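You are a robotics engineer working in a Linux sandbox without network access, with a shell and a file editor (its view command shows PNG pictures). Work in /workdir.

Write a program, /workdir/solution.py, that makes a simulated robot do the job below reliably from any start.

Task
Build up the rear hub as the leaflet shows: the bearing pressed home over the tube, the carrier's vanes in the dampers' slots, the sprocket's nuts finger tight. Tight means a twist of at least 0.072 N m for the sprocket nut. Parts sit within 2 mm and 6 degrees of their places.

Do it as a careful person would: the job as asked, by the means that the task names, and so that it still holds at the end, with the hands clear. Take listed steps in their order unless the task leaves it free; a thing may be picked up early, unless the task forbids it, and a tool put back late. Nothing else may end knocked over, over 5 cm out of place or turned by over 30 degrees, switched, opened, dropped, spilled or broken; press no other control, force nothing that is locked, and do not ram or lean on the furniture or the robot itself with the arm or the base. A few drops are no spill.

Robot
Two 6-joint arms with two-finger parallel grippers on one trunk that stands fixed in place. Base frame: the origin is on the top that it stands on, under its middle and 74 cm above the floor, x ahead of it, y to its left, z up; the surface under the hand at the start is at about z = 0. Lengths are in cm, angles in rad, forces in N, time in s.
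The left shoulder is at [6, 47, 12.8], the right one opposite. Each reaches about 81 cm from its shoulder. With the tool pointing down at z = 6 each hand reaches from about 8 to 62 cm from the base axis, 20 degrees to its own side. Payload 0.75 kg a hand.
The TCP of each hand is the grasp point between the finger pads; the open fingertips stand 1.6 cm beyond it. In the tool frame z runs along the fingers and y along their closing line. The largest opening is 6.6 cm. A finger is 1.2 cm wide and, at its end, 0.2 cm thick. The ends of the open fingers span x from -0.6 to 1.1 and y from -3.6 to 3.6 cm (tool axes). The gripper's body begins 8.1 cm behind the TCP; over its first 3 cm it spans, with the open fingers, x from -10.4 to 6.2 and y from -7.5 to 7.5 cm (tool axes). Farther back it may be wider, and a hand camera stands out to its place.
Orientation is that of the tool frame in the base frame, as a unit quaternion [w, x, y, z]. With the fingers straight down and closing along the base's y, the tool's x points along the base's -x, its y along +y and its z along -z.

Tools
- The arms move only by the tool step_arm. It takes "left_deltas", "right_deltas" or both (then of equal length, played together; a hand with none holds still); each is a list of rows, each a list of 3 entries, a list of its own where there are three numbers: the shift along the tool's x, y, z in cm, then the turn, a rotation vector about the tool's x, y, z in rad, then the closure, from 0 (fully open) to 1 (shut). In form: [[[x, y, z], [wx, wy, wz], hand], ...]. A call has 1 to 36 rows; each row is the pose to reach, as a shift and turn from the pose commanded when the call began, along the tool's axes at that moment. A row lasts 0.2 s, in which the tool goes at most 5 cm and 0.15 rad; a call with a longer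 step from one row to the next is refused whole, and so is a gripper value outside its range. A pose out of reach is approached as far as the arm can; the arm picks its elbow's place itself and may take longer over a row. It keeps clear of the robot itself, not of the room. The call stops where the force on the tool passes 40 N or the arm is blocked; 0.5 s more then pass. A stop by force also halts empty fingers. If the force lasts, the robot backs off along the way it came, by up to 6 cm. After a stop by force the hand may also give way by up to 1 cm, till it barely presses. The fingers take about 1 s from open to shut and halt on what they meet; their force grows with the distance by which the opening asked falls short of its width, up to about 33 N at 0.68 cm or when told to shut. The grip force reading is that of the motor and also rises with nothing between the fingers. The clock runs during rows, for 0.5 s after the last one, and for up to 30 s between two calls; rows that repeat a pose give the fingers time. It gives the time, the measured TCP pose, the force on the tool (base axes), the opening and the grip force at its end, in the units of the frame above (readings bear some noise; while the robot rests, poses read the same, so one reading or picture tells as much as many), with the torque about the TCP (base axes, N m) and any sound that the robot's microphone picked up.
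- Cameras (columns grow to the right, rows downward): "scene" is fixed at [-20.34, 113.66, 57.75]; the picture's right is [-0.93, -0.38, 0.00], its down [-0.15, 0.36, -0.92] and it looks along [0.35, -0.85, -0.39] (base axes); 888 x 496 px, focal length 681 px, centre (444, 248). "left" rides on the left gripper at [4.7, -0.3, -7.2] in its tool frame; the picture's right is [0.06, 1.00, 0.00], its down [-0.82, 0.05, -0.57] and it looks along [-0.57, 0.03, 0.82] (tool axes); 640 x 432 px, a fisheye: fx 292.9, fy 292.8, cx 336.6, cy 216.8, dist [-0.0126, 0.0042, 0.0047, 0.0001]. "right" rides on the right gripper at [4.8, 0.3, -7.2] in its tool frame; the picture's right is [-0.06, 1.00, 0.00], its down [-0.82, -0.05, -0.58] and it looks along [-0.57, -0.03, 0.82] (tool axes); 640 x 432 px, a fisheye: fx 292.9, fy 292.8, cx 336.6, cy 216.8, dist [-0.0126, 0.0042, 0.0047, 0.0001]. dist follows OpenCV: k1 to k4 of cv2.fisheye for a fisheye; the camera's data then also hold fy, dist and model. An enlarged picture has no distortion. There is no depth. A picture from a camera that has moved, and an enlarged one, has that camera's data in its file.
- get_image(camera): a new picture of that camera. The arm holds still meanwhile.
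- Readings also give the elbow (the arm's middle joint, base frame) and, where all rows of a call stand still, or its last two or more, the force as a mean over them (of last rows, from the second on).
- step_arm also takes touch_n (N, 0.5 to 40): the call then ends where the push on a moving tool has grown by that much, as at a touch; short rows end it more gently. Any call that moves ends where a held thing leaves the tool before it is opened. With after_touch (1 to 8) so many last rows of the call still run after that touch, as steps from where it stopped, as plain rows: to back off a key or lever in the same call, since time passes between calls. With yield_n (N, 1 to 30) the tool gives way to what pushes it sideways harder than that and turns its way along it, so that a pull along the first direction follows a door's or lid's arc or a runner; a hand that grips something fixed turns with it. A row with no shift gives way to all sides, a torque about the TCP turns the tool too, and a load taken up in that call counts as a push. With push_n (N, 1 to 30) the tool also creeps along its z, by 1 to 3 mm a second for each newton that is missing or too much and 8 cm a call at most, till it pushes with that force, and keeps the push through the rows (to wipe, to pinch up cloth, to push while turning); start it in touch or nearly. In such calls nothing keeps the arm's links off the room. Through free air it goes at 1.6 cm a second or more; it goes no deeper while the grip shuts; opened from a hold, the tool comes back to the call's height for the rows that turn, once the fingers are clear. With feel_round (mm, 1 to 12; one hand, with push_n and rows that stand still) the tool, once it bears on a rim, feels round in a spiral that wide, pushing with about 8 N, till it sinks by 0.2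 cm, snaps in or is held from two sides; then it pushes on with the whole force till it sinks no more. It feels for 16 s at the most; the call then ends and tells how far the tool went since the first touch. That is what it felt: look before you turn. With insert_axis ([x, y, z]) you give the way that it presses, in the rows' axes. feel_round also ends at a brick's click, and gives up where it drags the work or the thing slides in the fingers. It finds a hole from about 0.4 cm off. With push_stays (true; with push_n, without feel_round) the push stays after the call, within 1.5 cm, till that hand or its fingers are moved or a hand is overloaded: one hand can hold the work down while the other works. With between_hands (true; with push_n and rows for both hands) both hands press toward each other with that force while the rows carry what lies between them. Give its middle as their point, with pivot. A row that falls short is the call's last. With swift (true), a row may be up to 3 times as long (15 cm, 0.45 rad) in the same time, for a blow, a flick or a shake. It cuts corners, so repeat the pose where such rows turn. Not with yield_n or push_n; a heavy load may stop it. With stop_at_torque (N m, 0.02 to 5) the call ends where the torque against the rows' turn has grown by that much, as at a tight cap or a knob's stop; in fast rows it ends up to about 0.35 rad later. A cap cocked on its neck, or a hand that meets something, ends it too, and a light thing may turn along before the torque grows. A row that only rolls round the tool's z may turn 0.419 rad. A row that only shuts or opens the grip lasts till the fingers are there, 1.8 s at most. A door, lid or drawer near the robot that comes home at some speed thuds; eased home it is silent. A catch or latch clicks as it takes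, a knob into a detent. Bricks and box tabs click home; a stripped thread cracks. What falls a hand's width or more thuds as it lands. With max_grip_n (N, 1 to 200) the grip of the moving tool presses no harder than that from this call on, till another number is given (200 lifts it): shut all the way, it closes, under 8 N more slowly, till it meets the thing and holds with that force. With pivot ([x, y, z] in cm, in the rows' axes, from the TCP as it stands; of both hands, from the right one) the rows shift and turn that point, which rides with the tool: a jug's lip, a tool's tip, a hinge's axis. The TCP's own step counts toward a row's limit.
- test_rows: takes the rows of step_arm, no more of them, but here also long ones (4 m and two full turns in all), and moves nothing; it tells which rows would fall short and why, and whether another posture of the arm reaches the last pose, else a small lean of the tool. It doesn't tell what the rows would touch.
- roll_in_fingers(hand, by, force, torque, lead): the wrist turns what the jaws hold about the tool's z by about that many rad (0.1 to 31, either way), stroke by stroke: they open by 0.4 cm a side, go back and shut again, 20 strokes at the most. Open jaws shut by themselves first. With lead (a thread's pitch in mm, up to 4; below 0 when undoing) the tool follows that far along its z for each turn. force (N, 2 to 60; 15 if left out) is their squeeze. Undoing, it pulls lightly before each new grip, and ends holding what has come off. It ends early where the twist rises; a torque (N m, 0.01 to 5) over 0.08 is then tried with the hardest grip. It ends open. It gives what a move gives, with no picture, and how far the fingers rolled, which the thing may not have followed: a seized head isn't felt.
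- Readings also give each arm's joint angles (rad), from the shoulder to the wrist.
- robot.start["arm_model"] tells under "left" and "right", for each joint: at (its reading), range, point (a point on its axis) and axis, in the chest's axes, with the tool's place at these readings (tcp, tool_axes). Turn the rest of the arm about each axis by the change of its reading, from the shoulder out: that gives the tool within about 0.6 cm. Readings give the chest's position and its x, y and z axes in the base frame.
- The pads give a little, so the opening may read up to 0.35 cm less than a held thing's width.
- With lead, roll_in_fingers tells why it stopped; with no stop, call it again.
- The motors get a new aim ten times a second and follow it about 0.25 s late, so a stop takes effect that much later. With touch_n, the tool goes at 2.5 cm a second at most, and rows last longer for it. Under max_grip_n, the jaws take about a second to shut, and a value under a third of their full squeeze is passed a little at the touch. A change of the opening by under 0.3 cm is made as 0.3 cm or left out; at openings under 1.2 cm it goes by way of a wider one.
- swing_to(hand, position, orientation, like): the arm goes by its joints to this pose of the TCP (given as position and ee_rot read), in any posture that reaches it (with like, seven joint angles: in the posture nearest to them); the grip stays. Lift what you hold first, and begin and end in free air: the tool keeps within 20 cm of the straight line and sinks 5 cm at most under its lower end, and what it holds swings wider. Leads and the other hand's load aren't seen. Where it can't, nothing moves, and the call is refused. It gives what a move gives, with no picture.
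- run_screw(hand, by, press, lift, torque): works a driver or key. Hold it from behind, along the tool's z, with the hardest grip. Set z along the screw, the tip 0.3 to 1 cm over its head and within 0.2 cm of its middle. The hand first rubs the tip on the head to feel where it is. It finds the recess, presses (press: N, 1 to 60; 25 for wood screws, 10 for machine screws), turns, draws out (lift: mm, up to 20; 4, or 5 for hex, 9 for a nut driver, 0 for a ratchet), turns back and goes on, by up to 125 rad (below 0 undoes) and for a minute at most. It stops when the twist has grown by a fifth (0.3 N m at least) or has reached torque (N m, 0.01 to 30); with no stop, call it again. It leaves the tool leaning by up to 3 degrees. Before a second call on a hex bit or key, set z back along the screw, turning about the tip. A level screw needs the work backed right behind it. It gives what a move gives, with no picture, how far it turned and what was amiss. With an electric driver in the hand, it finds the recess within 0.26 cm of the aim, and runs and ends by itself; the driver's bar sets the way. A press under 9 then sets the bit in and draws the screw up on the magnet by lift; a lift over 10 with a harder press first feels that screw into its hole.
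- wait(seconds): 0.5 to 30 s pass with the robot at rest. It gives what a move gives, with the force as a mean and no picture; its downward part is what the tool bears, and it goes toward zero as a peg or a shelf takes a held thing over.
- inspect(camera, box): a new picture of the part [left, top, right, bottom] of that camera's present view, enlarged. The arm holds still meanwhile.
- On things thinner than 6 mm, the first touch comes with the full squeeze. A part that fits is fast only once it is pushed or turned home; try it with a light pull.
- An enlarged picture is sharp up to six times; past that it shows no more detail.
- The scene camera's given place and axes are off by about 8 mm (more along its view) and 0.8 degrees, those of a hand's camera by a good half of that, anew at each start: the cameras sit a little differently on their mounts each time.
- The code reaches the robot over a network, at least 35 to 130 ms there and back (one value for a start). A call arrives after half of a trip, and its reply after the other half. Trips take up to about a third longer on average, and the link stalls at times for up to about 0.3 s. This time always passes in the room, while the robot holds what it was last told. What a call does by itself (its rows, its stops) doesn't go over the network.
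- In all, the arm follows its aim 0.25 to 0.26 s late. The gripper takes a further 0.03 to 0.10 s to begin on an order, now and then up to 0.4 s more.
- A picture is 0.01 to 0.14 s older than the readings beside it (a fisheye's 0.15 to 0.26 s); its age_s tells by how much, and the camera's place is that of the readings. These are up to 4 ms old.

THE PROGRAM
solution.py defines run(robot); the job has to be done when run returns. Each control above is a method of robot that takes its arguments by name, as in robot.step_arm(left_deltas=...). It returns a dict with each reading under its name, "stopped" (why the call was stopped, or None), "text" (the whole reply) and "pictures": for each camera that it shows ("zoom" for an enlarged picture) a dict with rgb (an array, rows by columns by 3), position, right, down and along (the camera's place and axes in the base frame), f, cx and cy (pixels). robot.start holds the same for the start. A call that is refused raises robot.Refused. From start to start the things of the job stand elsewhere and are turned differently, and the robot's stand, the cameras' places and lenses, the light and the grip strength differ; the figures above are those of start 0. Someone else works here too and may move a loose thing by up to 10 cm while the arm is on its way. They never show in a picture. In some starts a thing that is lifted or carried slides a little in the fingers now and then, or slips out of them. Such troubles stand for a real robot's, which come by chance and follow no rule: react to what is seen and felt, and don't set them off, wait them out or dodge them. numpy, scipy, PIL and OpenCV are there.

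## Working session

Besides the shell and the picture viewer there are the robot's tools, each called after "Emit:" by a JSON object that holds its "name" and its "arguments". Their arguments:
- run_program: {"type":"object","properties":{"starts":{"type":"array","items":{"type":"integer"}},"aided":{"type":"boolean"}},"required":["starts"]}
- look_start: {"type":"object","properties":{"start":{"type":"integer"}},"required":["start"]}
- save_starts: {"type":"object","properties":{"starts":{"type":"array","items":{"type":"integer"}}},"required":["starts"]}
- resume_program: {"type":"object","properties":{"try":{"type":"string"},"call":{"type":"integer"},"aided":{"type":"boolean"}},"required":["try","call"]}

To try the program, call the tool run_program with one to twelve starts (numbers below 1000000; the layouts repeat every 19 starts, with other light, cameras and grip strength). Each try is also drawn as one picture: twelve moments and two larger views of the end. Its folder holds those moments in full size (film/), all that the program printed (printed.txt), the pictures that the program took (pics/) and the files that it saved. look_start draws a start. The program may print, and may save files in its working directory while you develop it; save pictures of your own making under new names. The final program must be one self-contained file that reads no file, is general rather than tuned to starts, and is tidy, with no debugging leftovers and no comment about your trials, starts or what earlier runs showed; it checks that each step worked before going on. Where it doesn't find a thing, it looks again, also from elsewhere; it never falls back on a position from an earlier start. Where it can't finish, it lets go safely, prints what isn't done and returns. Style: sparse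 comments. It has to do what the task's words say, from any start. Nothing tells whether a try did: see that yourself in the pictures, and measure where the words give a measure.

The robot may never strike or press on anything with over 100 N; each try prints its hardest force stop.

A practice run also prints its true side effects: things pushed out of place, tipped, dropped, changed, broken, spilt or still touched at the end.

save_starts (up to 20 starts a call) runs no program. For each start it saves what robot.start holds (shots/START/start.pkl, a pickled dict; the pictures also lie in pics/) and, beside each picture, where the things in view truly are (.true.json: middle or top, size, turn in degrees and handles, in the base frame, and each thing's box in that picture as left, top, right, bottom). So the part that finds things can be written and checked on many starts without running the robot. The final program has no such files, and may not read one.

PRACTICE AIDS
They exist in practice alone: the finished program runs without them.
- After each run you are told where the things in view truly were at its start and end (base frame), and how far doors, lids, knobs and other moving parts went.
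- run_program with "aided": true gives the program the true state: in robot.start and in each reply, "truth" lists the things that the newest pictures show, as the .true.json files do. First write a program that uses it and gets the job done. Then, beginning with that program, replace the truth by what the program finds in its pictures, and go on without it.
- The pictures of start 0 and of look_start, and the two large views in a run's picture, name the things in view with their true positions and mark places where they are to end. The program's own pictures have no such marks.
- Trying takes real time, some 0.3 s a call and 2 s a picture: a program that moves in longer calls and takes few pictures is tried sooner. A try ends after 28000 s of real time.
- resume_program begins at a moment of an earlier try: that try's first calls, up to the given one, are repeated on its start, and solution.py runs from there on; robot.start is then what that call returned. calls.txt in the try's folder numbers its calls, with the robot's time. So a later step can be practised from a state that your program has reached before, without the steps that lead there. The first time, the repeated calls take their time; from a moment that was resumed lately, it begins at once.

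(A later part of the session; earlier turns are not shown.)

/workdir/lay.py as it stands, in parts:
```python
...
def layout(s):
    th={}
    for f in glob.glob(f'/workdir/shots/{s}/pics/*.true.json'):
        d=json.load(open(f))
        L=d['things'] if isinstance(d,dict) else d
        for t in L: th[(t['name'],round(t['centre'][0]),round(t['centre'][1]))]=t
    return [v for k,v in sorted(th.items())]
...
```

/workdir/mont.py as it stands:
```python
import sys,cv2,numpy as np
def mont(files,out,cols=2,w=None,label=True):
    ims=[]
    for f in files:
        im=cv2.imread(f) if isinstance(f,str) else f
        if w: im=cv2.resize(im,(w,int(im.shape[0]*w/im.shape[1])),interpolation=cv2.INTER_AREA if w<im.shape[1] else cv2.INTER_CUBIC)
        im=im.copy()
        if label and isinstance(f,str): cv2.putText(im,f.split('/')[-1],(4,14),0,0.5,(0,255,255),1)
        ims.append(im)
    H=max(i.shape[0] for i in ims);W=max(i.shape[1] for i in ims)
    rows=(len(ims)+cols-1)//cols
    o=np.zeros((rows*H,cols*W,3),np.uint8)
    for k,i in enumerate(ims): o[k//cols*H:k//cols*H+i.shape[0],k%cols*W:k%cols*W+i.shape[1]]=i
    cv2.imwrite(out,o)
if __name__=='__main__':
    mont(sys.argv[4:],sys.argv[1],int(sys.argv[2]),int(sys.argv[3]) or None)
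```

```bash
cd /workdir && for f in dev.py devrobot.py mk.sh lay.py x10.py x2a.py x4a.py x5.py x6.py x7.py; do echo "#### $f"; cat $f; done
```

```text
#### dev.py
import os
os.environ.setdefault('OMP_NUM_THREADS','1'); os.environ.setdefault('OPENBLAS_NUM_THREADS','1')
import glob, json, pickle
for _f in sorted(glob.glob('/workdir/src/[a-y]_*.py')): exec(compile(open(_f).read(),_f,'exec'))
from mont import mont
np.set_printoptions(suppress=True,linewidth=170,precision=3)
def loadpic(f):
    d=json.load(open(f.replace('.png','.json'))); d['rgb']=cv2.imread(f)[:,:,::-1].copy(); return d
def loadlog(d):
    L=pickle.load(open(d+'/log.pkl','rb')); fs=sorted(f for f in glob.glob(d+'/pics/*.png') if not os.path.basename(f).startswith('000')); k=0; last={}; out=[]
    for n,kw,r in L:
        if 'left_position' in r: last=r
        if n in('inspect','get_image'): out.append((fs[k],kw,r,last)); k+=1
    return L,out
def overlay(v,items,col=(0,255,0)):
    im=v.rgb[:,:,::-1].copy()
    for sh,C in items:
        for u in v.outline(sh,C,[o for o in items if o[1] is not C])[1]: cv2.circle(im,(int(round(u[0])),int(round(u[1]))),1,col,-1)
    return im
def tool_of(r,h):
    q=r[h+'_ee_rot']; return frame(r[h+'_position'],Rotation.from_quat([q[1],q[2],q[3],q[0]]).as_matrix())
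#### devrobot.py


# ---- dev only
import pickle as _pk, time as _tm
np.set_printoptions(suppress=True, linewidth=170, precision=3)
class Rec:
    def __init__(s, robot):
        s.r = robot; s.start = robot.start; s.Refused = robot.Refused; s.truth = {}; s.n = 0; s.npic = 0
        s.log = [('start', {}, s.strip(robot.start))]; s.see(robot.start); s.last_truth = robot.start.get('truth')
    def strip(s, r):
        o = {k: v for k, v in r.items() if k != 'pictures'}
        o['pictures'] = {c: {k: v for k, v in p.items() if k != 'rgb'} for c, p in r.get('pictures', {}).items()}
        return o
    def see(s, r):
        t = r.get('truth')
        if t: s.last_truth = t
    def things(s, name):
        t = s.last_truth; t = t['things'] if isinstance(t, dict) else t
        return [x for x in t if name in x['name']]
    def __getattr__(s, name):
        def call(**kw):
            r = getattr(s.r, name)(**kw); s.n += 1; s.npic += len(r.get('pictures', {})); s.see(r)
            s.log.append((name, kw, s.strip(r))); return r
        return call
    def save(s): _pk.dump(s.log, open('log.pkl', 'wb'))
def true_pose(t): return upright(t['centre'][0], t['centre'][1], t['foot_top_z'][0], np.radians(t['yaw']))
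def fmt(T): return '(%.2f %.2f %.2f | %.1f tilt %.1f)' % (*T[:3, 3], np.degrees(heading(T)), np.degrees(tilt(T)))
def fd(d): return '[%.2f %.2f %.2f deg | %.2f %.2f %.2f]' % (*np.degrees(d[:3]), *d[3:])
#### mk.sh
#!/bin/bash
# mk.sh extra...  builds solution.py from src + extras
cd /workdir; cat src/[a-y]_*.py "$@" > solution.py; python3 -m py_compile solution.py
#### lay.py
import json,glob,numpy as np,pickle
def layout(s):
    th={}
    for f in glob.glob(f'/workdir/shots/{s}/pics/*.true.json'):
        d=json.load(open(f))
        L=d['things'] if isinstance(d,dict) else d
        for t in L: th[(t['name'],round(t['centre'][0]),round(t['centre'][1]))]=t
    return [v for k,v in sorted(th.items())]
if __name__=='__main__':
  for s in range(19):
    out=[]
    for v in layout(s):
        c=np.array(v['centre'][:2]); l=np.linalg.norm(c-(6,47)); r=np.linalg.norm(c-(6,-47))
        n={'distance tube':'T','leaflet':'LF','rear sprocket':'S','rear wheel hub':'H','rubber damper':'d','sprocket carrier':'C','sprocket nut':'n','wheel bearing':'B'}[v['name']]
        out.append(f"{n}({c[0]:.0f},{c[1]:.0f}|{l:.0f}/{r:.0f})" if n!='LF' else f"LF({c[0]:.0f},{c[1]:.0f})")
    print(s,' '.join(out))
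#### x10.py
def run(robot):
    robot = Rec(robot)
    try:
        b = Bench(robot); out = []
        for arm in b.arms: arm.move(arm.links.on_course(np.r_[0.0, 21, 11, 0, 0, 0])); arm.parked = True
        for arm in b.arms:
            s = -np.sign(arm.links.shoulder[1])
            print(arm.find_mount(), [round(m.score, 2) for m in arm.finger_matches], fd(offset(arm.nominal_mount, arm.mount)))
            for bearing, span, lean in ((.72, 30, .9), (1.45, 21, 0), (.7, 21, 0), (-.05, 21, 0), (-.05, 40, .1), (.35, 42, .1), (.72, 42, .1), (1.08, 42, .1), (1.42, 40, .05)):
                H = arm.links.on_course(np.r_[s * bearing, span, 11.5, 0, -lean, 0]); arm.move(H, hold=2)
                v = arm.look(box=(176, 0, 496, 320) if lean < .5 else (122, 0, 550, 428)); out.append((arm.side, v.q, v.width))
            arm.move(arm.links.on_course(np.r_[0.0, 21, 11, 0, 0, 0]))
        _pk.dump((out, [(a.mount, [(m.pose, m.score, m.samples, m.info) for m in a.finger_matches]) for a in b.arms]), open('views.pkl', 'wb'))
    finally:
        robot.save()
#### x2a.py
def best_match(view, thing, spread, sigma, scales=(1,), turns=(0,), others=()):
    C0 = inv(view.pose) @ thing.pose; best = None
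    for k in scales:
        C = frame(C0[:3, 3] * k, C0[:3, :3])
        for D in (view.seek(thing.shape, C, spread, turns, others) if spread else []) + [C]:
            m = view.fit(thing.shape, D, D if spread else C0, sigma, others)
            if best is None or m.score > best.score: best = m
    return best
def eye_pose(arm, p, yaw, lean, dist, off=0.3):
    H = upright(yaw=yaw) @ leaning(lean); cam = H @ arm.mount
    ray = cam[:3, 2] * np.cos(off) - cam[:3, 1] * np.sin(off)
    return frame(np.array(p) - ray * dist - cam[:3, 3]) @ H
def park(arm):
    s = 1 if arm.side == 'left' else -1
    arm.move(at_height(arm.hand, max(arm.hand[2, 3], 18)), upright(27, 50 * s, 22, 0))
def calib(robot, arms):
    sight = []
    for arm in arms: park(arm)
    for arm in arms:
        ok = arm.find_mount(); print(arm.side, ok, [round(m.score, 2) for m in arm.finger_matches], fd(offset(arm.nominal_mount, arm.mount)))
    hub = Thing(HUB, true_pose(T0['hub'][0]))
    for arm, shape, name in ((arms[0], SPROCKET, 'rear sprocket'), (arms[1], CARRIER, 'carrier')):
        own = Thing(shape, true_pose(T0[name][0]))
        for thing, dy, lean, dist in ((own, 0, .1, 26), (own, 1.5, 0, 19), (own, -1.5, 0, 19), (own, 0, -.2, 22), (hub, 0, .3, 22)):
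            p = put(thing.pose, (0, 0, thing.shape.height)); b = arm.bearing(thing.pose)
            for l in (0, .1, .2, .3, .4, .5):
                H = eye_pose(arm, p, b + dy, lean, dist); H = frame(p) @ leaning(l, b) @ frame(-p) @ H
                if arm.reaches(H): break
            arm.move(H); arm.move(H)
            v = arm.look(thing.bounds(2.5 if len(sight) % 5 == 0 else 1.5)); arm.mask_fingers(v)
            m = best_match(v, thing, 3, [.05] * 3 + [1, 1, 1.5], (.94, 1, 1.06), (-.08, 0, .08))
            print(arm.side, shape.name, l, 'score %.2f' % m.score, fd(offset(thing.pose, v.pose @ m.pose)), 'miss', fd(offset(H, arm.hand)))
            if m.score > .45: sight.append((v, thing, m)); r = calibrate(arms, sight)
        print(r, arm.side, np.degrees(arm.zero), fd(offset(arm.nominal_mount, arm.mount)), fmt(own.pose), fmt(true_pose(T0[name][0])))
        if arm is arms[0]: park(arm)
    print(fmt(hub.pose), fmt(true_pose(T0['hub'][0])))
    return hub
#### x4a.py
def turns_of(pose, shape, n=None):
    n = n or shape.fold or 16
    return [pose @ upright(yaw=2 * PI * k / n) for k in range(n)]
def plan(b, arm, thing, targets, ignore, leans=(0,), rise=3.5):
    best = (np.inf,)
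    for lean in leans:
        for g in grips_for(thing.shape, lean):
            c1, p1 = b.easiest(arm, turns_of(thing.pose, thing.shape), g, [thing])
            c2, p2 = b.easiest(arm, targets, g, ignore + [thing], rise)
            if c1 + c2 < best[0]: best = (c1 + c2, g, p1, p2)
    return best
def tr(robot, name, near):
    L = robot.things(name)
    if not L: return 'unseen'
    t = min(L, key=lambda t: norm(np.array(t['centre'][:2]) - near[:2, 3])); return '%s c%s yaw %s tilt %s z%s' % (name, t['centre'], t['yaw'], t['tilt'], t['foot_top_z'])
def snap(b, name):
    v, m = b.last; im = v.rgb[:, :, ::-1].copy(); im[v.free == 0] //= 2
    cv2.imwrite('v%03d_%s.jpg' % (b.robot.n, name), im)
def st(arm): return 'w %.2f F %s %s' % (arm.width, arm.force, arm.stopped or '')
def setup(robot):
    global T0
    T0 = {k: robot.things(k) for k in ('hub', 'rear sprocket', 'carrier', 'nut', 'damper', 'tube', 'bearing', 'leaflet')}
    b = Bench(robot); hub = calib(robot, b.arms); b.arms[0].parked = True
    b.things = [hub] + [Thing(sh, true_pose(t)) for sh, k in ((TUBE, 'tube'), (BEARING, 'bearing'), (DAMPER, 'damper'), (CARRIER, 'carrier'), (SPROCKET, 'rear sprocket'), (NUT, 'nut')) for t in T0[k]]
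    lf = T0['leaflet'][0]; b.leaflet = upright(*lf['centre'][:2], 0, np.radians(lf['yaw'] + 90))
    return b, hub
NAME = {'tube': 'tube', 'bearing': 'bearing', 'damper': 'damper', 'carrier': 'carrier', 'sprocket': 'rear sprocket', 'nut': 'nut', 'hub': 'hub'}
def refresh(b, thing):
    L = b.robot.things(NAME[thing.shape.name])
    if L:
        t = min(L, key=lambda t: norm(np.array(t['centre'][:2]) - thing.pose[:2, 3]))
        if 1.5 < apart(true_pose(t), thing.pose) < 11: print('MOVED', thing.shape.name, fmt(thing.pose), fmt(true_pose(t))); thing.pose = true_pose(t); return True
def fetch(b, arm, thing, base, places, entry, leans=(0,)):
    robot = b.robot; name = thing.shape.name
    for k in range(3):
        p = plan(b, arm, thing, [base.pose @ P for P in places], [t for t in b.things if apart(t.pose, base.pose) < 7], leans, entry + 3)
        if p[0] == np.inf: print('no plan', name); return None
        _, g, thing.pose, target = p; place = inv(base.pose) @ target
        ok = b.pick(arm, thing, g); print(name, 'pick', ok, 'score %.2f' % b.last[1].score, st(arm), fmt(thing.pose), fd(offset(thing.pose @ g.pose, arm.hand)))
        if ok: break
        arm.jaws(g.opening); arm.move(raised(arm.hand, 5)); robot.get_image(camera=arm.side); refresh(b, thing)
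    else: return None
    arm.move(raised(arm.hand, 2.5), pace=1); h0 = arm.held; m = b.sight_load(arm)
    print('  held %.2f' % b.last[1].score, fd(offset(h0, arm.held)), st(arm))
    b.travel(arm, raised(base.pose @ place @ inv(arm.held), entry + 3)); h0 = arm.held; m = b.sight_load(arm)
    print('  held %.2f' % b.last[1].score, fd(offset(h0, arm.held)), st(arm))
    p0 = base.pose; m = b.sight(arm, base, 1.0); print('  base %.2f n %d' % (b.last[1].score, b.last[1].samples), fd(offset(p0, base.pose)))
    if refresh(b, base): b.travel(arm, raised(base.pose @ place @ inv(arm.held), entry + 3)); b.sight(arm, base, 1.0)
    return place

SHAPES = {s.name: s for s in (HUB, TUBE, BEARING, DAMPER, CARRIER, SPROCKET, NUT)}
def resume(robot, first, state):
    L = _pk.load(open('/workdir/runs/%s/log.pkl' % first, 'rb')); S = _pk.load(open('/workdir/runs/%s/state.pkl' % state, 'rb'))
    now = robot.start; start = dict(L[0][2]); start['pictures'] = {c: dict(p, rgb=np.zeros((432, 640, 3), np.uint8)) for c, p in start['pictures'].items()}
    robot.start = start; b = Bench(robot)
    for a, (z, m) in zip(b.arms, S['cal']):
        a.zero, a.mount = z, m; a.note(now); a.closure = float(np.clip(1 - a.width / 6.6, 0, 1))
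    for n, p, r in S['things']: t = Thing(SHAPES[n], p); t.rest = r; b.things.append(t)
    b.leaflet = S['leaflet']
    return b, b.things[0]
def keep(b):
    _pk.dump(dict(cal=[(a.zero, a.mount) for a in b.arms], things=[(t.shape.name, t.pose, t.rest) for t in b.things], leaflet=b.leaflet), open('state.pkl', 'wb'))
#### x5.py
STIFF = np.array([400, 370, 165, 100, 100, 100.0])
def torques(arm, F):
    tip = arm.links.hand(arm.q)[:3, 3]
    return np.array([(arm.links.hand(arm.q + 1e-4 * e)[:3, 3] - tip) @ F for e in np.eye(6)]) * 100
def bear(arm, force, rows):
    a, lead = arm.slack, torques(arm, np.array([0, 0, -force])) / STIFF
    origin = arm.links.hand(arm.q + a) @ TIP
    R = [offset(origin, arm.links.hand(arm.q + a + (lead - a) * (k + 1) / rows) @ TIP) for k in range(rows)]
    q = arm.q; arm.send(R + R[-1:] * 2); arm.slack = lead * (not arm.stopped) + (q - arm.q) * (not arm.stopped)
def run(robot):
    robot = Rec(robot)
    try:
        b, hub = resume(robot, '013_start14', '013_start14'); arm = b.arms[1]; b.arms[0].parked = True
        arm.closure = 1 - 3.0 / 6.6; P = upright(*hub.pose[:2, 3], hub.top, arm.bearing(hub.pose)) @ frame((.32, 0, 0))
        arm.line_up(raised(P, .6)); arm.sink_to(hub.top + .15)
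        for f, n in ((10, 2), (20, 2), (28, 2), (35, 2), (48, 1), (58, 1)):
            bear(arm, f, n); print('  press', f, fd(offset(P, arm.hand)), st(arm), arm.reply.get('heard'))
            if arm.reply.get('heard'): break
        if not arm.stopped: bear(arm, 0, 2)
        arm.move(raised(P, 5)); arm.move(raised(P, 5)); b.sight(arm, hub); print('  ', tr(robot, 'bearing', hub.pose))
        c = b.of(CARRIER)[0]
        for k in range(3):
            p = plan(b, arm, c, turns_of(hub.pose @ upright(z=5.4), CARRIER), [t for t in b.things if apart(t.pose, hub.pose) < 7], (0,), 5)
            _, g, c.pose, target = p; place = inv(hub.pose) @ target
            ok = b.pick(arm, c, g); print('pick', ok, 'score %.2f' % b.last[1].score, st(arm), fmt(c.pose), fd(offset(c.pose @ g.pose, arm.hand)))
            if ok: break
            arm.jaws(g.opening); arm.move(raised(arm.hand, 5)); robot.get_image(camera=arm.side); refresh(b, c)
        arm.move(raised(arm.hand, 2.5), pace=1); h0 = arm.held; m = b.sight_load(arm); snap(b, 'held')
        print('  held %.2f' % b.last[1].score, fd(offset(h0, arm.held)), st(arm))
        b.travel(arm, raised(hub.pose @ place @ inv(arm.held), 5)); h0 = arm.held; m = b.sight_load(arm); snap(b, 'held')
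        print('  held %.2f' % b.last[1].score, fd(offset(h0, arm.held)), st(arm))
        robot.get_image(camera='right'); robot.get_image(camera='scene')
        goal = hub.pose @ place @ inv(arm.held); pt = arm.held[:3, 3]
        ok = arm.line_up(raised(goal, 1.9), pt); print('  lined', ok, fd(offset(goal, arm.hand)), robot.n)
        for k in range(12):
            arm.sink(.4); print('  sink', fd(offset(goal, arm.hand)), st(arm), arm.reply.get('heard'))
            if arm.force[2] > 10: break
        b.let_go(arm, 1.2, 4); b.sight(arm, c); snap(b, 'placed'); print('  ', tr(robot, 'carrier', hub.pose), tr(robot, 'hub', hub.pose), fmt(c.pose))
        robot.get_image(camera='right'); robot.get_image(camera='scene')
        keep(b); print('calls', robot.n)
    finally:
        robot.save()
#### x6.py
def run(robot):
    robot = Rec(robot)
    try:
        b, hub = resume(robot, '013_start14', '014_start14'); arm = b.arms[0]; b.arms[0].parked = True
        c = b.of(CARRIER)[0]; c.rest = 5.4; c.pose = at_height(c.pose, 5.4); s = b.of(SPROCKET)[0]
        p = plan(b, arm, s, turns_of(c.pose @ upright(z=PLATE), SPROCKET), [t for t in b.things if apart(t.pose, hub.pose) < 7], (0, .1, -.1), 4)
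        print(p[0], p[1].lean)
        _, g, s.pose, target = p; place = inv(c.pose) @ target
        ok = b.pick(arm, s, g); print('pick', ok, 'score %.2f' % b.last[1].score, st(arm), fmt(s.pose), fd(offset(s.pose @ g.pose, arm.hand)), robot.n)
        robot.get_image(camera='left')
        arm.move(raised(arm.hand, 2.5), pace=1); h0 = arm.held; m = b.sight_load(arm); snap(b, 'held')
        print('  held %.2f' % b.last[1].score, fd(offset(h0, arm.held)), st(arm), tr(robot, 'rear sprocket', s.pose))
        b.travel(arm, raised(c.pose @ place @ inv(arm.held), 5)); h0 = arm.held; m = b.sight_load(arm); snap(b, 'held')
        print('  held %.2f' % b.last[1].score, fd(offset(h0, arm.held)), st(arm), tr(robot, 'rear sprocket', s.pose))
        p0 = c.pose; m = b.sight(arm, c, 1.0); snap(b, 'base'); print('  base %.2f n %d' % (b.last[1].score, b.last[1].samples), fd(offset(p0, c.pose)))
        robot.get_image(camera='scene')
        goal = c.pose @ place @ inv(arm.held); pt = arm.held[:3, 3]
        ok = arm.line_up(raised(goal, 2.4), pt); print('  lined', ok, fd(offset(goal, arm.hand)), robot.n)
        b.sight_load(arm); snap(b, 'held')
        for k in range(12):
            arm.sink(.4); print('  sink', fd(offset(goal, arm.hand)), st(arm), arm.reply.get('heard'))
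            if arm.force[2] > 4: break
        b.sight_load(arm); snap(b, 'held')
        s.rest = 7.7; b.let_go(arm, .4, 4); b.sight(arm, s); snap(b, 'placed'); print('  ', tr(robot, 'carrier', hub.pose), tr(robot, 'rear sprocket', hub.pose), fmt(s.pose))
        robot.get_image(camera='scene')
        keep(b); print('calls', robot.n)
    finally:
        robot.save()
#### x7.py
def run(robot):
    robot = Rec(robot)
    try:
        b, hub = resume(robot, '013_start14', '015_start14'); arm = b.arms[1]; b.arms[1].parked = True
        c = b.of(CARRIER)[0]; s = b.of(SPROCKET)[0]
        nut = min(b.of(NUT), key=lambda t: arm.span(t.pose))
        places = [upright(*xy, STUD_TOP, k * PI / 6) for xy in STUDS for k in range(12)]
        p = plan(b, arm, nut, [c.pose @ P for P in places], [t for t in b.things if apart(t.pose, hub.pose) < 7], (0,), 4)
        _, g, nut.pose, target = p; place = inv(c.pose) @ target
        ok = b.pick(arm, nut, g); print('pick', ok, 'score %.2f' % b.last[1].score, st(arm), fmt(nut.pose), fd(offset(nut.pose @ g.pose, arm.hand)), robot.n); snap(b, 'pick')
        arm.move(raised(arm.hand, 2.5), pace=1); h0 = arm.held; m = b.sight_load(arm); snap(b, 'held')
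        print('  held %.2f' % b.last[1].score, fd(offset(h0, arm.held)), st(arm), fmt(arm.held))
        b.travel(arm, raised(c.pose @ place @ inv(arm.held), 4)); h0 = arm.held; m = b.sight_load(arm); snap(b, 'held')
        print('  held %.2f' % b.last[1].score, fd(offset(h0, arm.held)), st(arm))
        p0 = c.pose; m = b.sight(arm, c, 1.0); snap(b, 'base'); print('  base %.2f n %d' % (b.last[1].score, b.last[1].samples), fd(offset(p0, c.pose)))
        goal = c.pose @ place @ inv(arm.held); pt = arm.held[:3, 3]
        ok = arm.line_up(raised(goal, .2), pt); print('  lined', ok, fd(offset(goal, arm.hand)), robot.n)
        b.sight_load(arm); snap(b, 'held')
        for k in range(12):
            arm.sink(.25); print('  sink', fd(offset(goal, arm.hand)), st(arm), arm.reply.get('heard'))
            if arm.force[2] > 4: break
        b.sight_load(arm); snap(b, 'held'); print(tr(robot, 'nut', goal), robot.n)
        for k in range(4):
            r = robot.roll_in_fingers(hand='right', by=25, lead=1.25, torque=0.1); arm.note(r)
            print({k: v for k, v in r.items() if not k.startswith(('left_', 'chest', 'pictures', 'truth', 'text'))})
            print('  rolled', fd(offset(goal, arm.hand)), st(arm))
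            v = arm.look(nut.bounds(1.5)); print(tr(robot, 'nut', goal), tr(robot, 'carrier', goal), tr(robot, 'hub', goal))
        robot.get_image(camera='scene')
        keep(b); print('calls', robot.n)
    finally:
        robot.save()
```

```bash
cd /workdir && python3 lay.py; python3 -c "
from lay import *
for t in layout(0): print(t)
"; ls runs; ls runs/024_start190 runs/024_start190/pics
```

```text
0 T(13,-9|56/39) LF(58,3) S(34,31|33/83) H(18,13|36/61) d(19,-19|67/31) d(20,-9|58/40) d(34,4|52/58) d(43,-25|81/43) C(34,-8|62/48) n(24,36|21/85) n(27,26|30/76) n(41,13|49/70) n(42,22|43/78) B(12,-1|48/47)
1 T(16,2|47/49) LF(52,8) S(30,26|32/77) H(29,9|45/61) d(7,-10|57/37) d(10,-20|67/27) d(36,-29|81/35) d(42,-19|76/46) C(28,-13|64/41) n(8,32|15/79) n(11,8|39/56) n(20,37|17/85) B(20,-34|82/19)
2 T(40,-22|77/43) LF(62,4) S(34,21|39/74) H(31,-8|60/47) d(7,-15|62/32) d(14,1|46/49) d(32,-27|78/33) d(44,-15|73/49) C(50,-38|96/45) n(8,25|22/72) n(33,8|48/61) n(40,8|52/64) n(48,1|62/64) B(14,10|37/58)
3 T(19,-40|88/15) LF(58,-13) S(34,11|46/65) H(38,-7|63/52) d(14,-27|75/21) d(21,-12|61/38) d(32,-44|95/26) d(43,-42|97/37) C(32,-26|78/33) n(14,-18|65/30) n(19,-4|53/44) n(36,24|39/77) n(44,13|51/71) B(20,7|43/56)
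4 T(8,10|37/57) LF(67,12) S(40,26|40/80) H(43,2|59/62) d(26,-31|80/26) d(28,-5|57/47) d(29,-19|70/36) d(41,-38|92/36) C(43,-20|76/46) n(20,-7|56/42) n(23,8|43/57) n(25,25|29/74) n(40,18|45/73) B(29,11|42/63)
5 T(22,-24|73/28) LF(66,8) S(40,26|40/80) H(42,8|53/66) d(16,3|45/51) d(37,-42|95/32) d(47,-36|92/43) d(49,-16|76/53) C(34,-12|66/45) n(19,-13|61/37) n(26,7|45/57) n(29,39|24/89) n(47,28|45/85) B(27,16|37/67)
6 T(20,-8|57/41) LF(60,14) S(34,26|35/78) H(28,6|46/57) d(8,-12|59/35) d(13,-30|77/19) d(29,-29|79/29) d(49,-27|85/48) C(40,-12|68/49) n(11,-4|51/43) n(11,20|27/67) n(20,34|19/82) n(36,18|42/72) B(44,-35|90/39)
7 T(7,12|35/59) LF(57,19) S(34,31|33/83) H(32,12|43/64) d(14,-18|66/30) d(18,-37|85/16) d(50,-15|76/55) d(57,-26|89/55) C(32,-10|63/45) n(5,18|30/65) n(11,28|19/76) n(17,11|38/59) n(28,43|22/92) B(7,7|40/54)
8 T(21,2|47/51) LF(66,-6) S(40,16|46/71) H(33,-6|60/49) d(14,-33|80/16) d(23,-24|73/29) d(29,-33|83/27) d(39,-40|93/34) C(45,-25|82/45) n(10,-9|56/38) n(18,15|34/63) n(29,12|42/63) n(32,27|33/78) B(13,0|47/48)
9 T(23,-25|74/28) LF(63,-6) S(40,16|46/71) H(30,-5|57/49) d(11,-25|72/22) d(25,-45|94/19) d(42,-49|102/36) d(47,-1|63/62) C(35,-26|79/36) n(11,20|28/67) n(31,30|30/81) n(49,6|60/69) n(49,20|50/80) B(42,-41|95/37)
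10 T(35,-44|96/29) LF(65,-16) S(40,16|46/71) H(14,13|35/61) d(9,-8|55/39) d(21,-26|74/26) d(21,-5|54/44) d(50,-38|96/45) C(39,-24|78/41) n(23,25|27/74) n(29,22|34/73) n(33,2|53/55) n(45,0|61/61) B(37,-36|89/33)
11 T(38,-43|96/33) LF(66,-2) S(40,16|46/71) H(30,-5|57/48) d(22,-41|89/18) d(22,-31|80/22) d(22,-19|68/32) d(44,-8|66/55) C(44,-24|80/45) n(15,-1|49/47) n(19,-1|49/48) n(28,32|27/81) n(53,5|63/70) B(39,-38|91/34)
12 T(31,-33|84/29) LF(58,-6) S(34,21|39/74) H(33,4|51/57) d(20,-13|62/37) d(21,-29|78/23) d(40,-41|94/35) d(46,-35|91/42) C(32,-16|68/41) n(15,1|47/49) n(16,23|26/70) n(22,6|44/56) n(35,28|34/81) B(20,0|49/50)
13 T(6,-8|55/39) LF(67,7) S(40,26|40/80) H(19,-0|49/49) d(24,-30|79/24) d(35,-37|88/31) d(41,-18|74/45) d(47,-37|94/43) C(44,-3|63/58) n(23,26|27/75) n(26,33|25/82) n(27,27|29/77) n(43,41|37/95) B(22,-14|63/37)
14 T(17,-21|69/28) LF(54,-6) S(34,11|46/65) H(26,-8|58/44) d(21,-47|95/15) d(24,-39|87/20) d(36,-40|92/31) d(38,-60|111/34) C(34,-26|78/35) n(19,26|25/74) n(23,17|35/66) n(39,-14|69/47) n(40,-3|61/56) B(6,-27|74/20)
15 T(26,10|42/61) LF(67,6) S(40,21|42/76) H(34,0|55/55) d(12,-14|61/34) d(18,-32|80/19) d(38,-41|94/33) d(41,-31|86/38) C(40,-18|74/44) n(18,9|40/58) n(23,-1|50/49) n(23,28|26/77) n(47,2|61/64) B(48,-6|68/59)
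16 T(46,17|50/76) LF(65,9) S(40,31|37/85) H(32,10|45/63) d(29,-13|65/41) d(31,-39|89/27) d(36,-28|80/36) d(60,-26|91/58) C(43,-8|67/54) n(9,29|18/76) n(21,12|38/61) n(21,32|22/80) n(45,46|39/101) B(15,-8|56/40)
17 T(18,19|31/67) LF(62,-2) S(40,26|40/80) H(27,7|45/58) d(22,-24|72/28) d(25,-34|83/23) d(36,-33|85/33) d(52,-39|97/47) C(41,-18|74/45) n(15,7|41/55) n(21,38|18/86) n(26,23|31/73) n(53,24|52/85) B(23,-9|58/42)
18 T(33,-47|98/27) LF(66,-8) S(40,16|46/71) H(40,-3|60/56) d(14,-13|60/35) d(25,-37|86/21) d(25,-25|74/29) d(41,-37|91/37) C(42,-20|76/45) n(9,10|37/57) n(22,-4|53/47) n(24,4|46/54) n(27,-3|54/49) B(43,-53|107/37)
{'name': 'distance tube', 'centre': [13.0, -8.6, 2.4], 'size': [1.7, 1.6, 4.8], 'yaw': -28.0, 'tilt': 0, 'foot_top_z': [0.0, 4.8], 'box': [78, -77, 155, -10]}
{'name': 'leaflet', 'centre': [57.9, 3.2, 13.3], 'size': [42.0, 19.3, 26.5], 'yaw': -96.0, 'tilt': 0, 'foot_top_z': [0.0, 26.5], 'box': [67, 200, 393, 479]}
{'name': 'rear sprocket', 'centre': [34.5, 31.0, 2.5], 'size': [15.1, 15.1, 0.6], 'yaw': -90.0, 'tilt': 0, 'foot_top_z': [2.2, 2.8], 'box': [400, 71, 536, 209]}
{'name': 'rear wheel hub', 'centre': [18.5, 12.8, 3.5], 'size': [14.4, 14.4, 7.0], 'yaw': -74.0, 'tilt': 0, 'foot_top_z': [0.0, 7.1], 'box': [202, -104, 406, 55]}
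{'name': 'rubber damper', 'centre': [19.3, -19.1, 1.2], 'size': [3.7, 7.6, 2.4], 'yaw': 21.0, 'tilt': 0, 'foot_top_z': [0.0, 2.4], 'box': [39, -9, 100, 59]}
{'name': 'rubber damper', 'centre': [20.3, -9.3, 1.2], 'size': [3.7, 7.6, 2.4], 'yaw': -175.0, 'tilt': 0, 'foot_top_z': [0.0, 2.4], 'box': [82, -14, 155, 48]}
{'name': 'rubber damper', 'centre': [33.8, 3.6, 1.2], 'size': [3.7, 7.6, 2.4], 'yaw': 88.0, 'tilt': 0, 'foot_top_z': [0.0, 2.4], 'box': [194, 84, 240, 158]}
{'name': 'rubber damper', 'centre': [43.2, -25.4, 1.2], 'size': [3.7, 7.6, 2.4], 'yaw': -170.0, 'tilt': 0, 'foot_top_z': [0.0, 2.4], 'box': [55, 173, 88, 203]}
{'name': 'sprocket carrier', 'centre': [34.4, -8.1, 2.3], 'size': [12.8, 12.8, 4.6], 'yaw': 16.0, 'tilt': 0, 'foot_top_z': [0.0, 4.6], 'box': [86, 64, 191, 184]}
{'name': 'sprocket nut', 'centre': [24.0, 36.5, 0.5], 'size': [1.7, 1.5, 1.0], 'yaw': 72.0, 'tilt': 0, 'foot_top_z': [0.0, 1.1], 'box': [515, 58, 536, 78]}
{'name': 'sprocket nut', 'centre': [26.9, 26.0, 0.5], 'size': [1.7, 1.5, 1.0], 'yaw': 120.0, 'tilt': 0, 'foot_top_z': [0.0, 1.1], 'box': [426, 61, 446, 80]}
{'name': 'sprocket nut', 'centre': [40.8, 13.2, 0.5], 'size': [1.7, 1.5, 1.0], 'yaw': -57.0, 'tilt': 0, 'foot_top_z': [0.0, 1.1], 'box': [298, 171, 313, 188]}
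{'name': 'sprocket nut', 'centre': [41.7, 22.3, 0.5], 'size': [1.7, 1.5, 1.0], 'yaw': 8.0, 'tilt': 0, 'foot_top_z': [0.0, 1.1], 'box': [375, 186, 390, 201]}
{'name': 'wheel bearing', 'centre': [12.2, -0.6, 0.6], 'size': [3.7, 3.7, 1.2], 'yaw': 30.0, 'tilt': 0, 'foot_top_z': [0.0, 1.2], 'box': [157, -89, 216, -40]}
002_start4
003_start4
004_start1
005_start1
006_start12
006_start17
006_start6
007_start6
008_start12
008_start6
009_start11
009_start16
009_start4
009_start9
010_start9
011_start16
011_start4
011_start9
012_start16
012_start4
012_start9
013_start14
013_start8
014_start14
015_start14
016_start14
017_start14
018_start0
019_start0
020_start14
021_start14
022_start14
023_start101
023_start102
024_start190
024_start191
024_start192
024_start193
024_start194
024_start195
024_start196
024_start197
024_start198
024_start199
runs/024_start190:
calls.txt
film
film.png
log.pkl
pics
printed.txt
solution.py
views.pkl

runs/024_start190/pics:
000_left.json
000_left.png
000_right.json
000_right.png
000_scene.json
000_scene.png
005_zoom.json
005_zoom.png
007_zoom.json
007_zoom.png
009_zoom.json
009_zoom.png
012_zoom.json
012_zoom.png
014_zoom.json
014_zoom.png
017_zoom.json
017_zoom.png
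019_zoom.json
019_zoom.png
022_zoom.json
022_zoom.png
024_zoom.json
024_zoom.png
026_zoom.json
026_zoom.png
029_zoom.json
029_zoom.png
031_zoom.json
031_zoom.png
035_zoom.json
035_zoom.png
037_zoom.json
037_zoom.png
039_zoom.json
039_zoom.png
042_zoom.json
042_zoom.png
044_zoom.json
044_zoom.png
047_zoom.json
047_zoom.png
049_zoom.json
049_zoom.png
052_zoom.json
052_zoom.png
054_zoom.json
054_zoom.png
056_zoom.json
056_zoom.png
059_zoom.json
059_zoom.png
061_zoom.json
061_zoom.png
```

```bash
cd /workdir && python3 mont.py tmp/m.jpg 6 330 $(ls runs/024_start190/pics/*zoom*.png)
```

```text
(no output)
```

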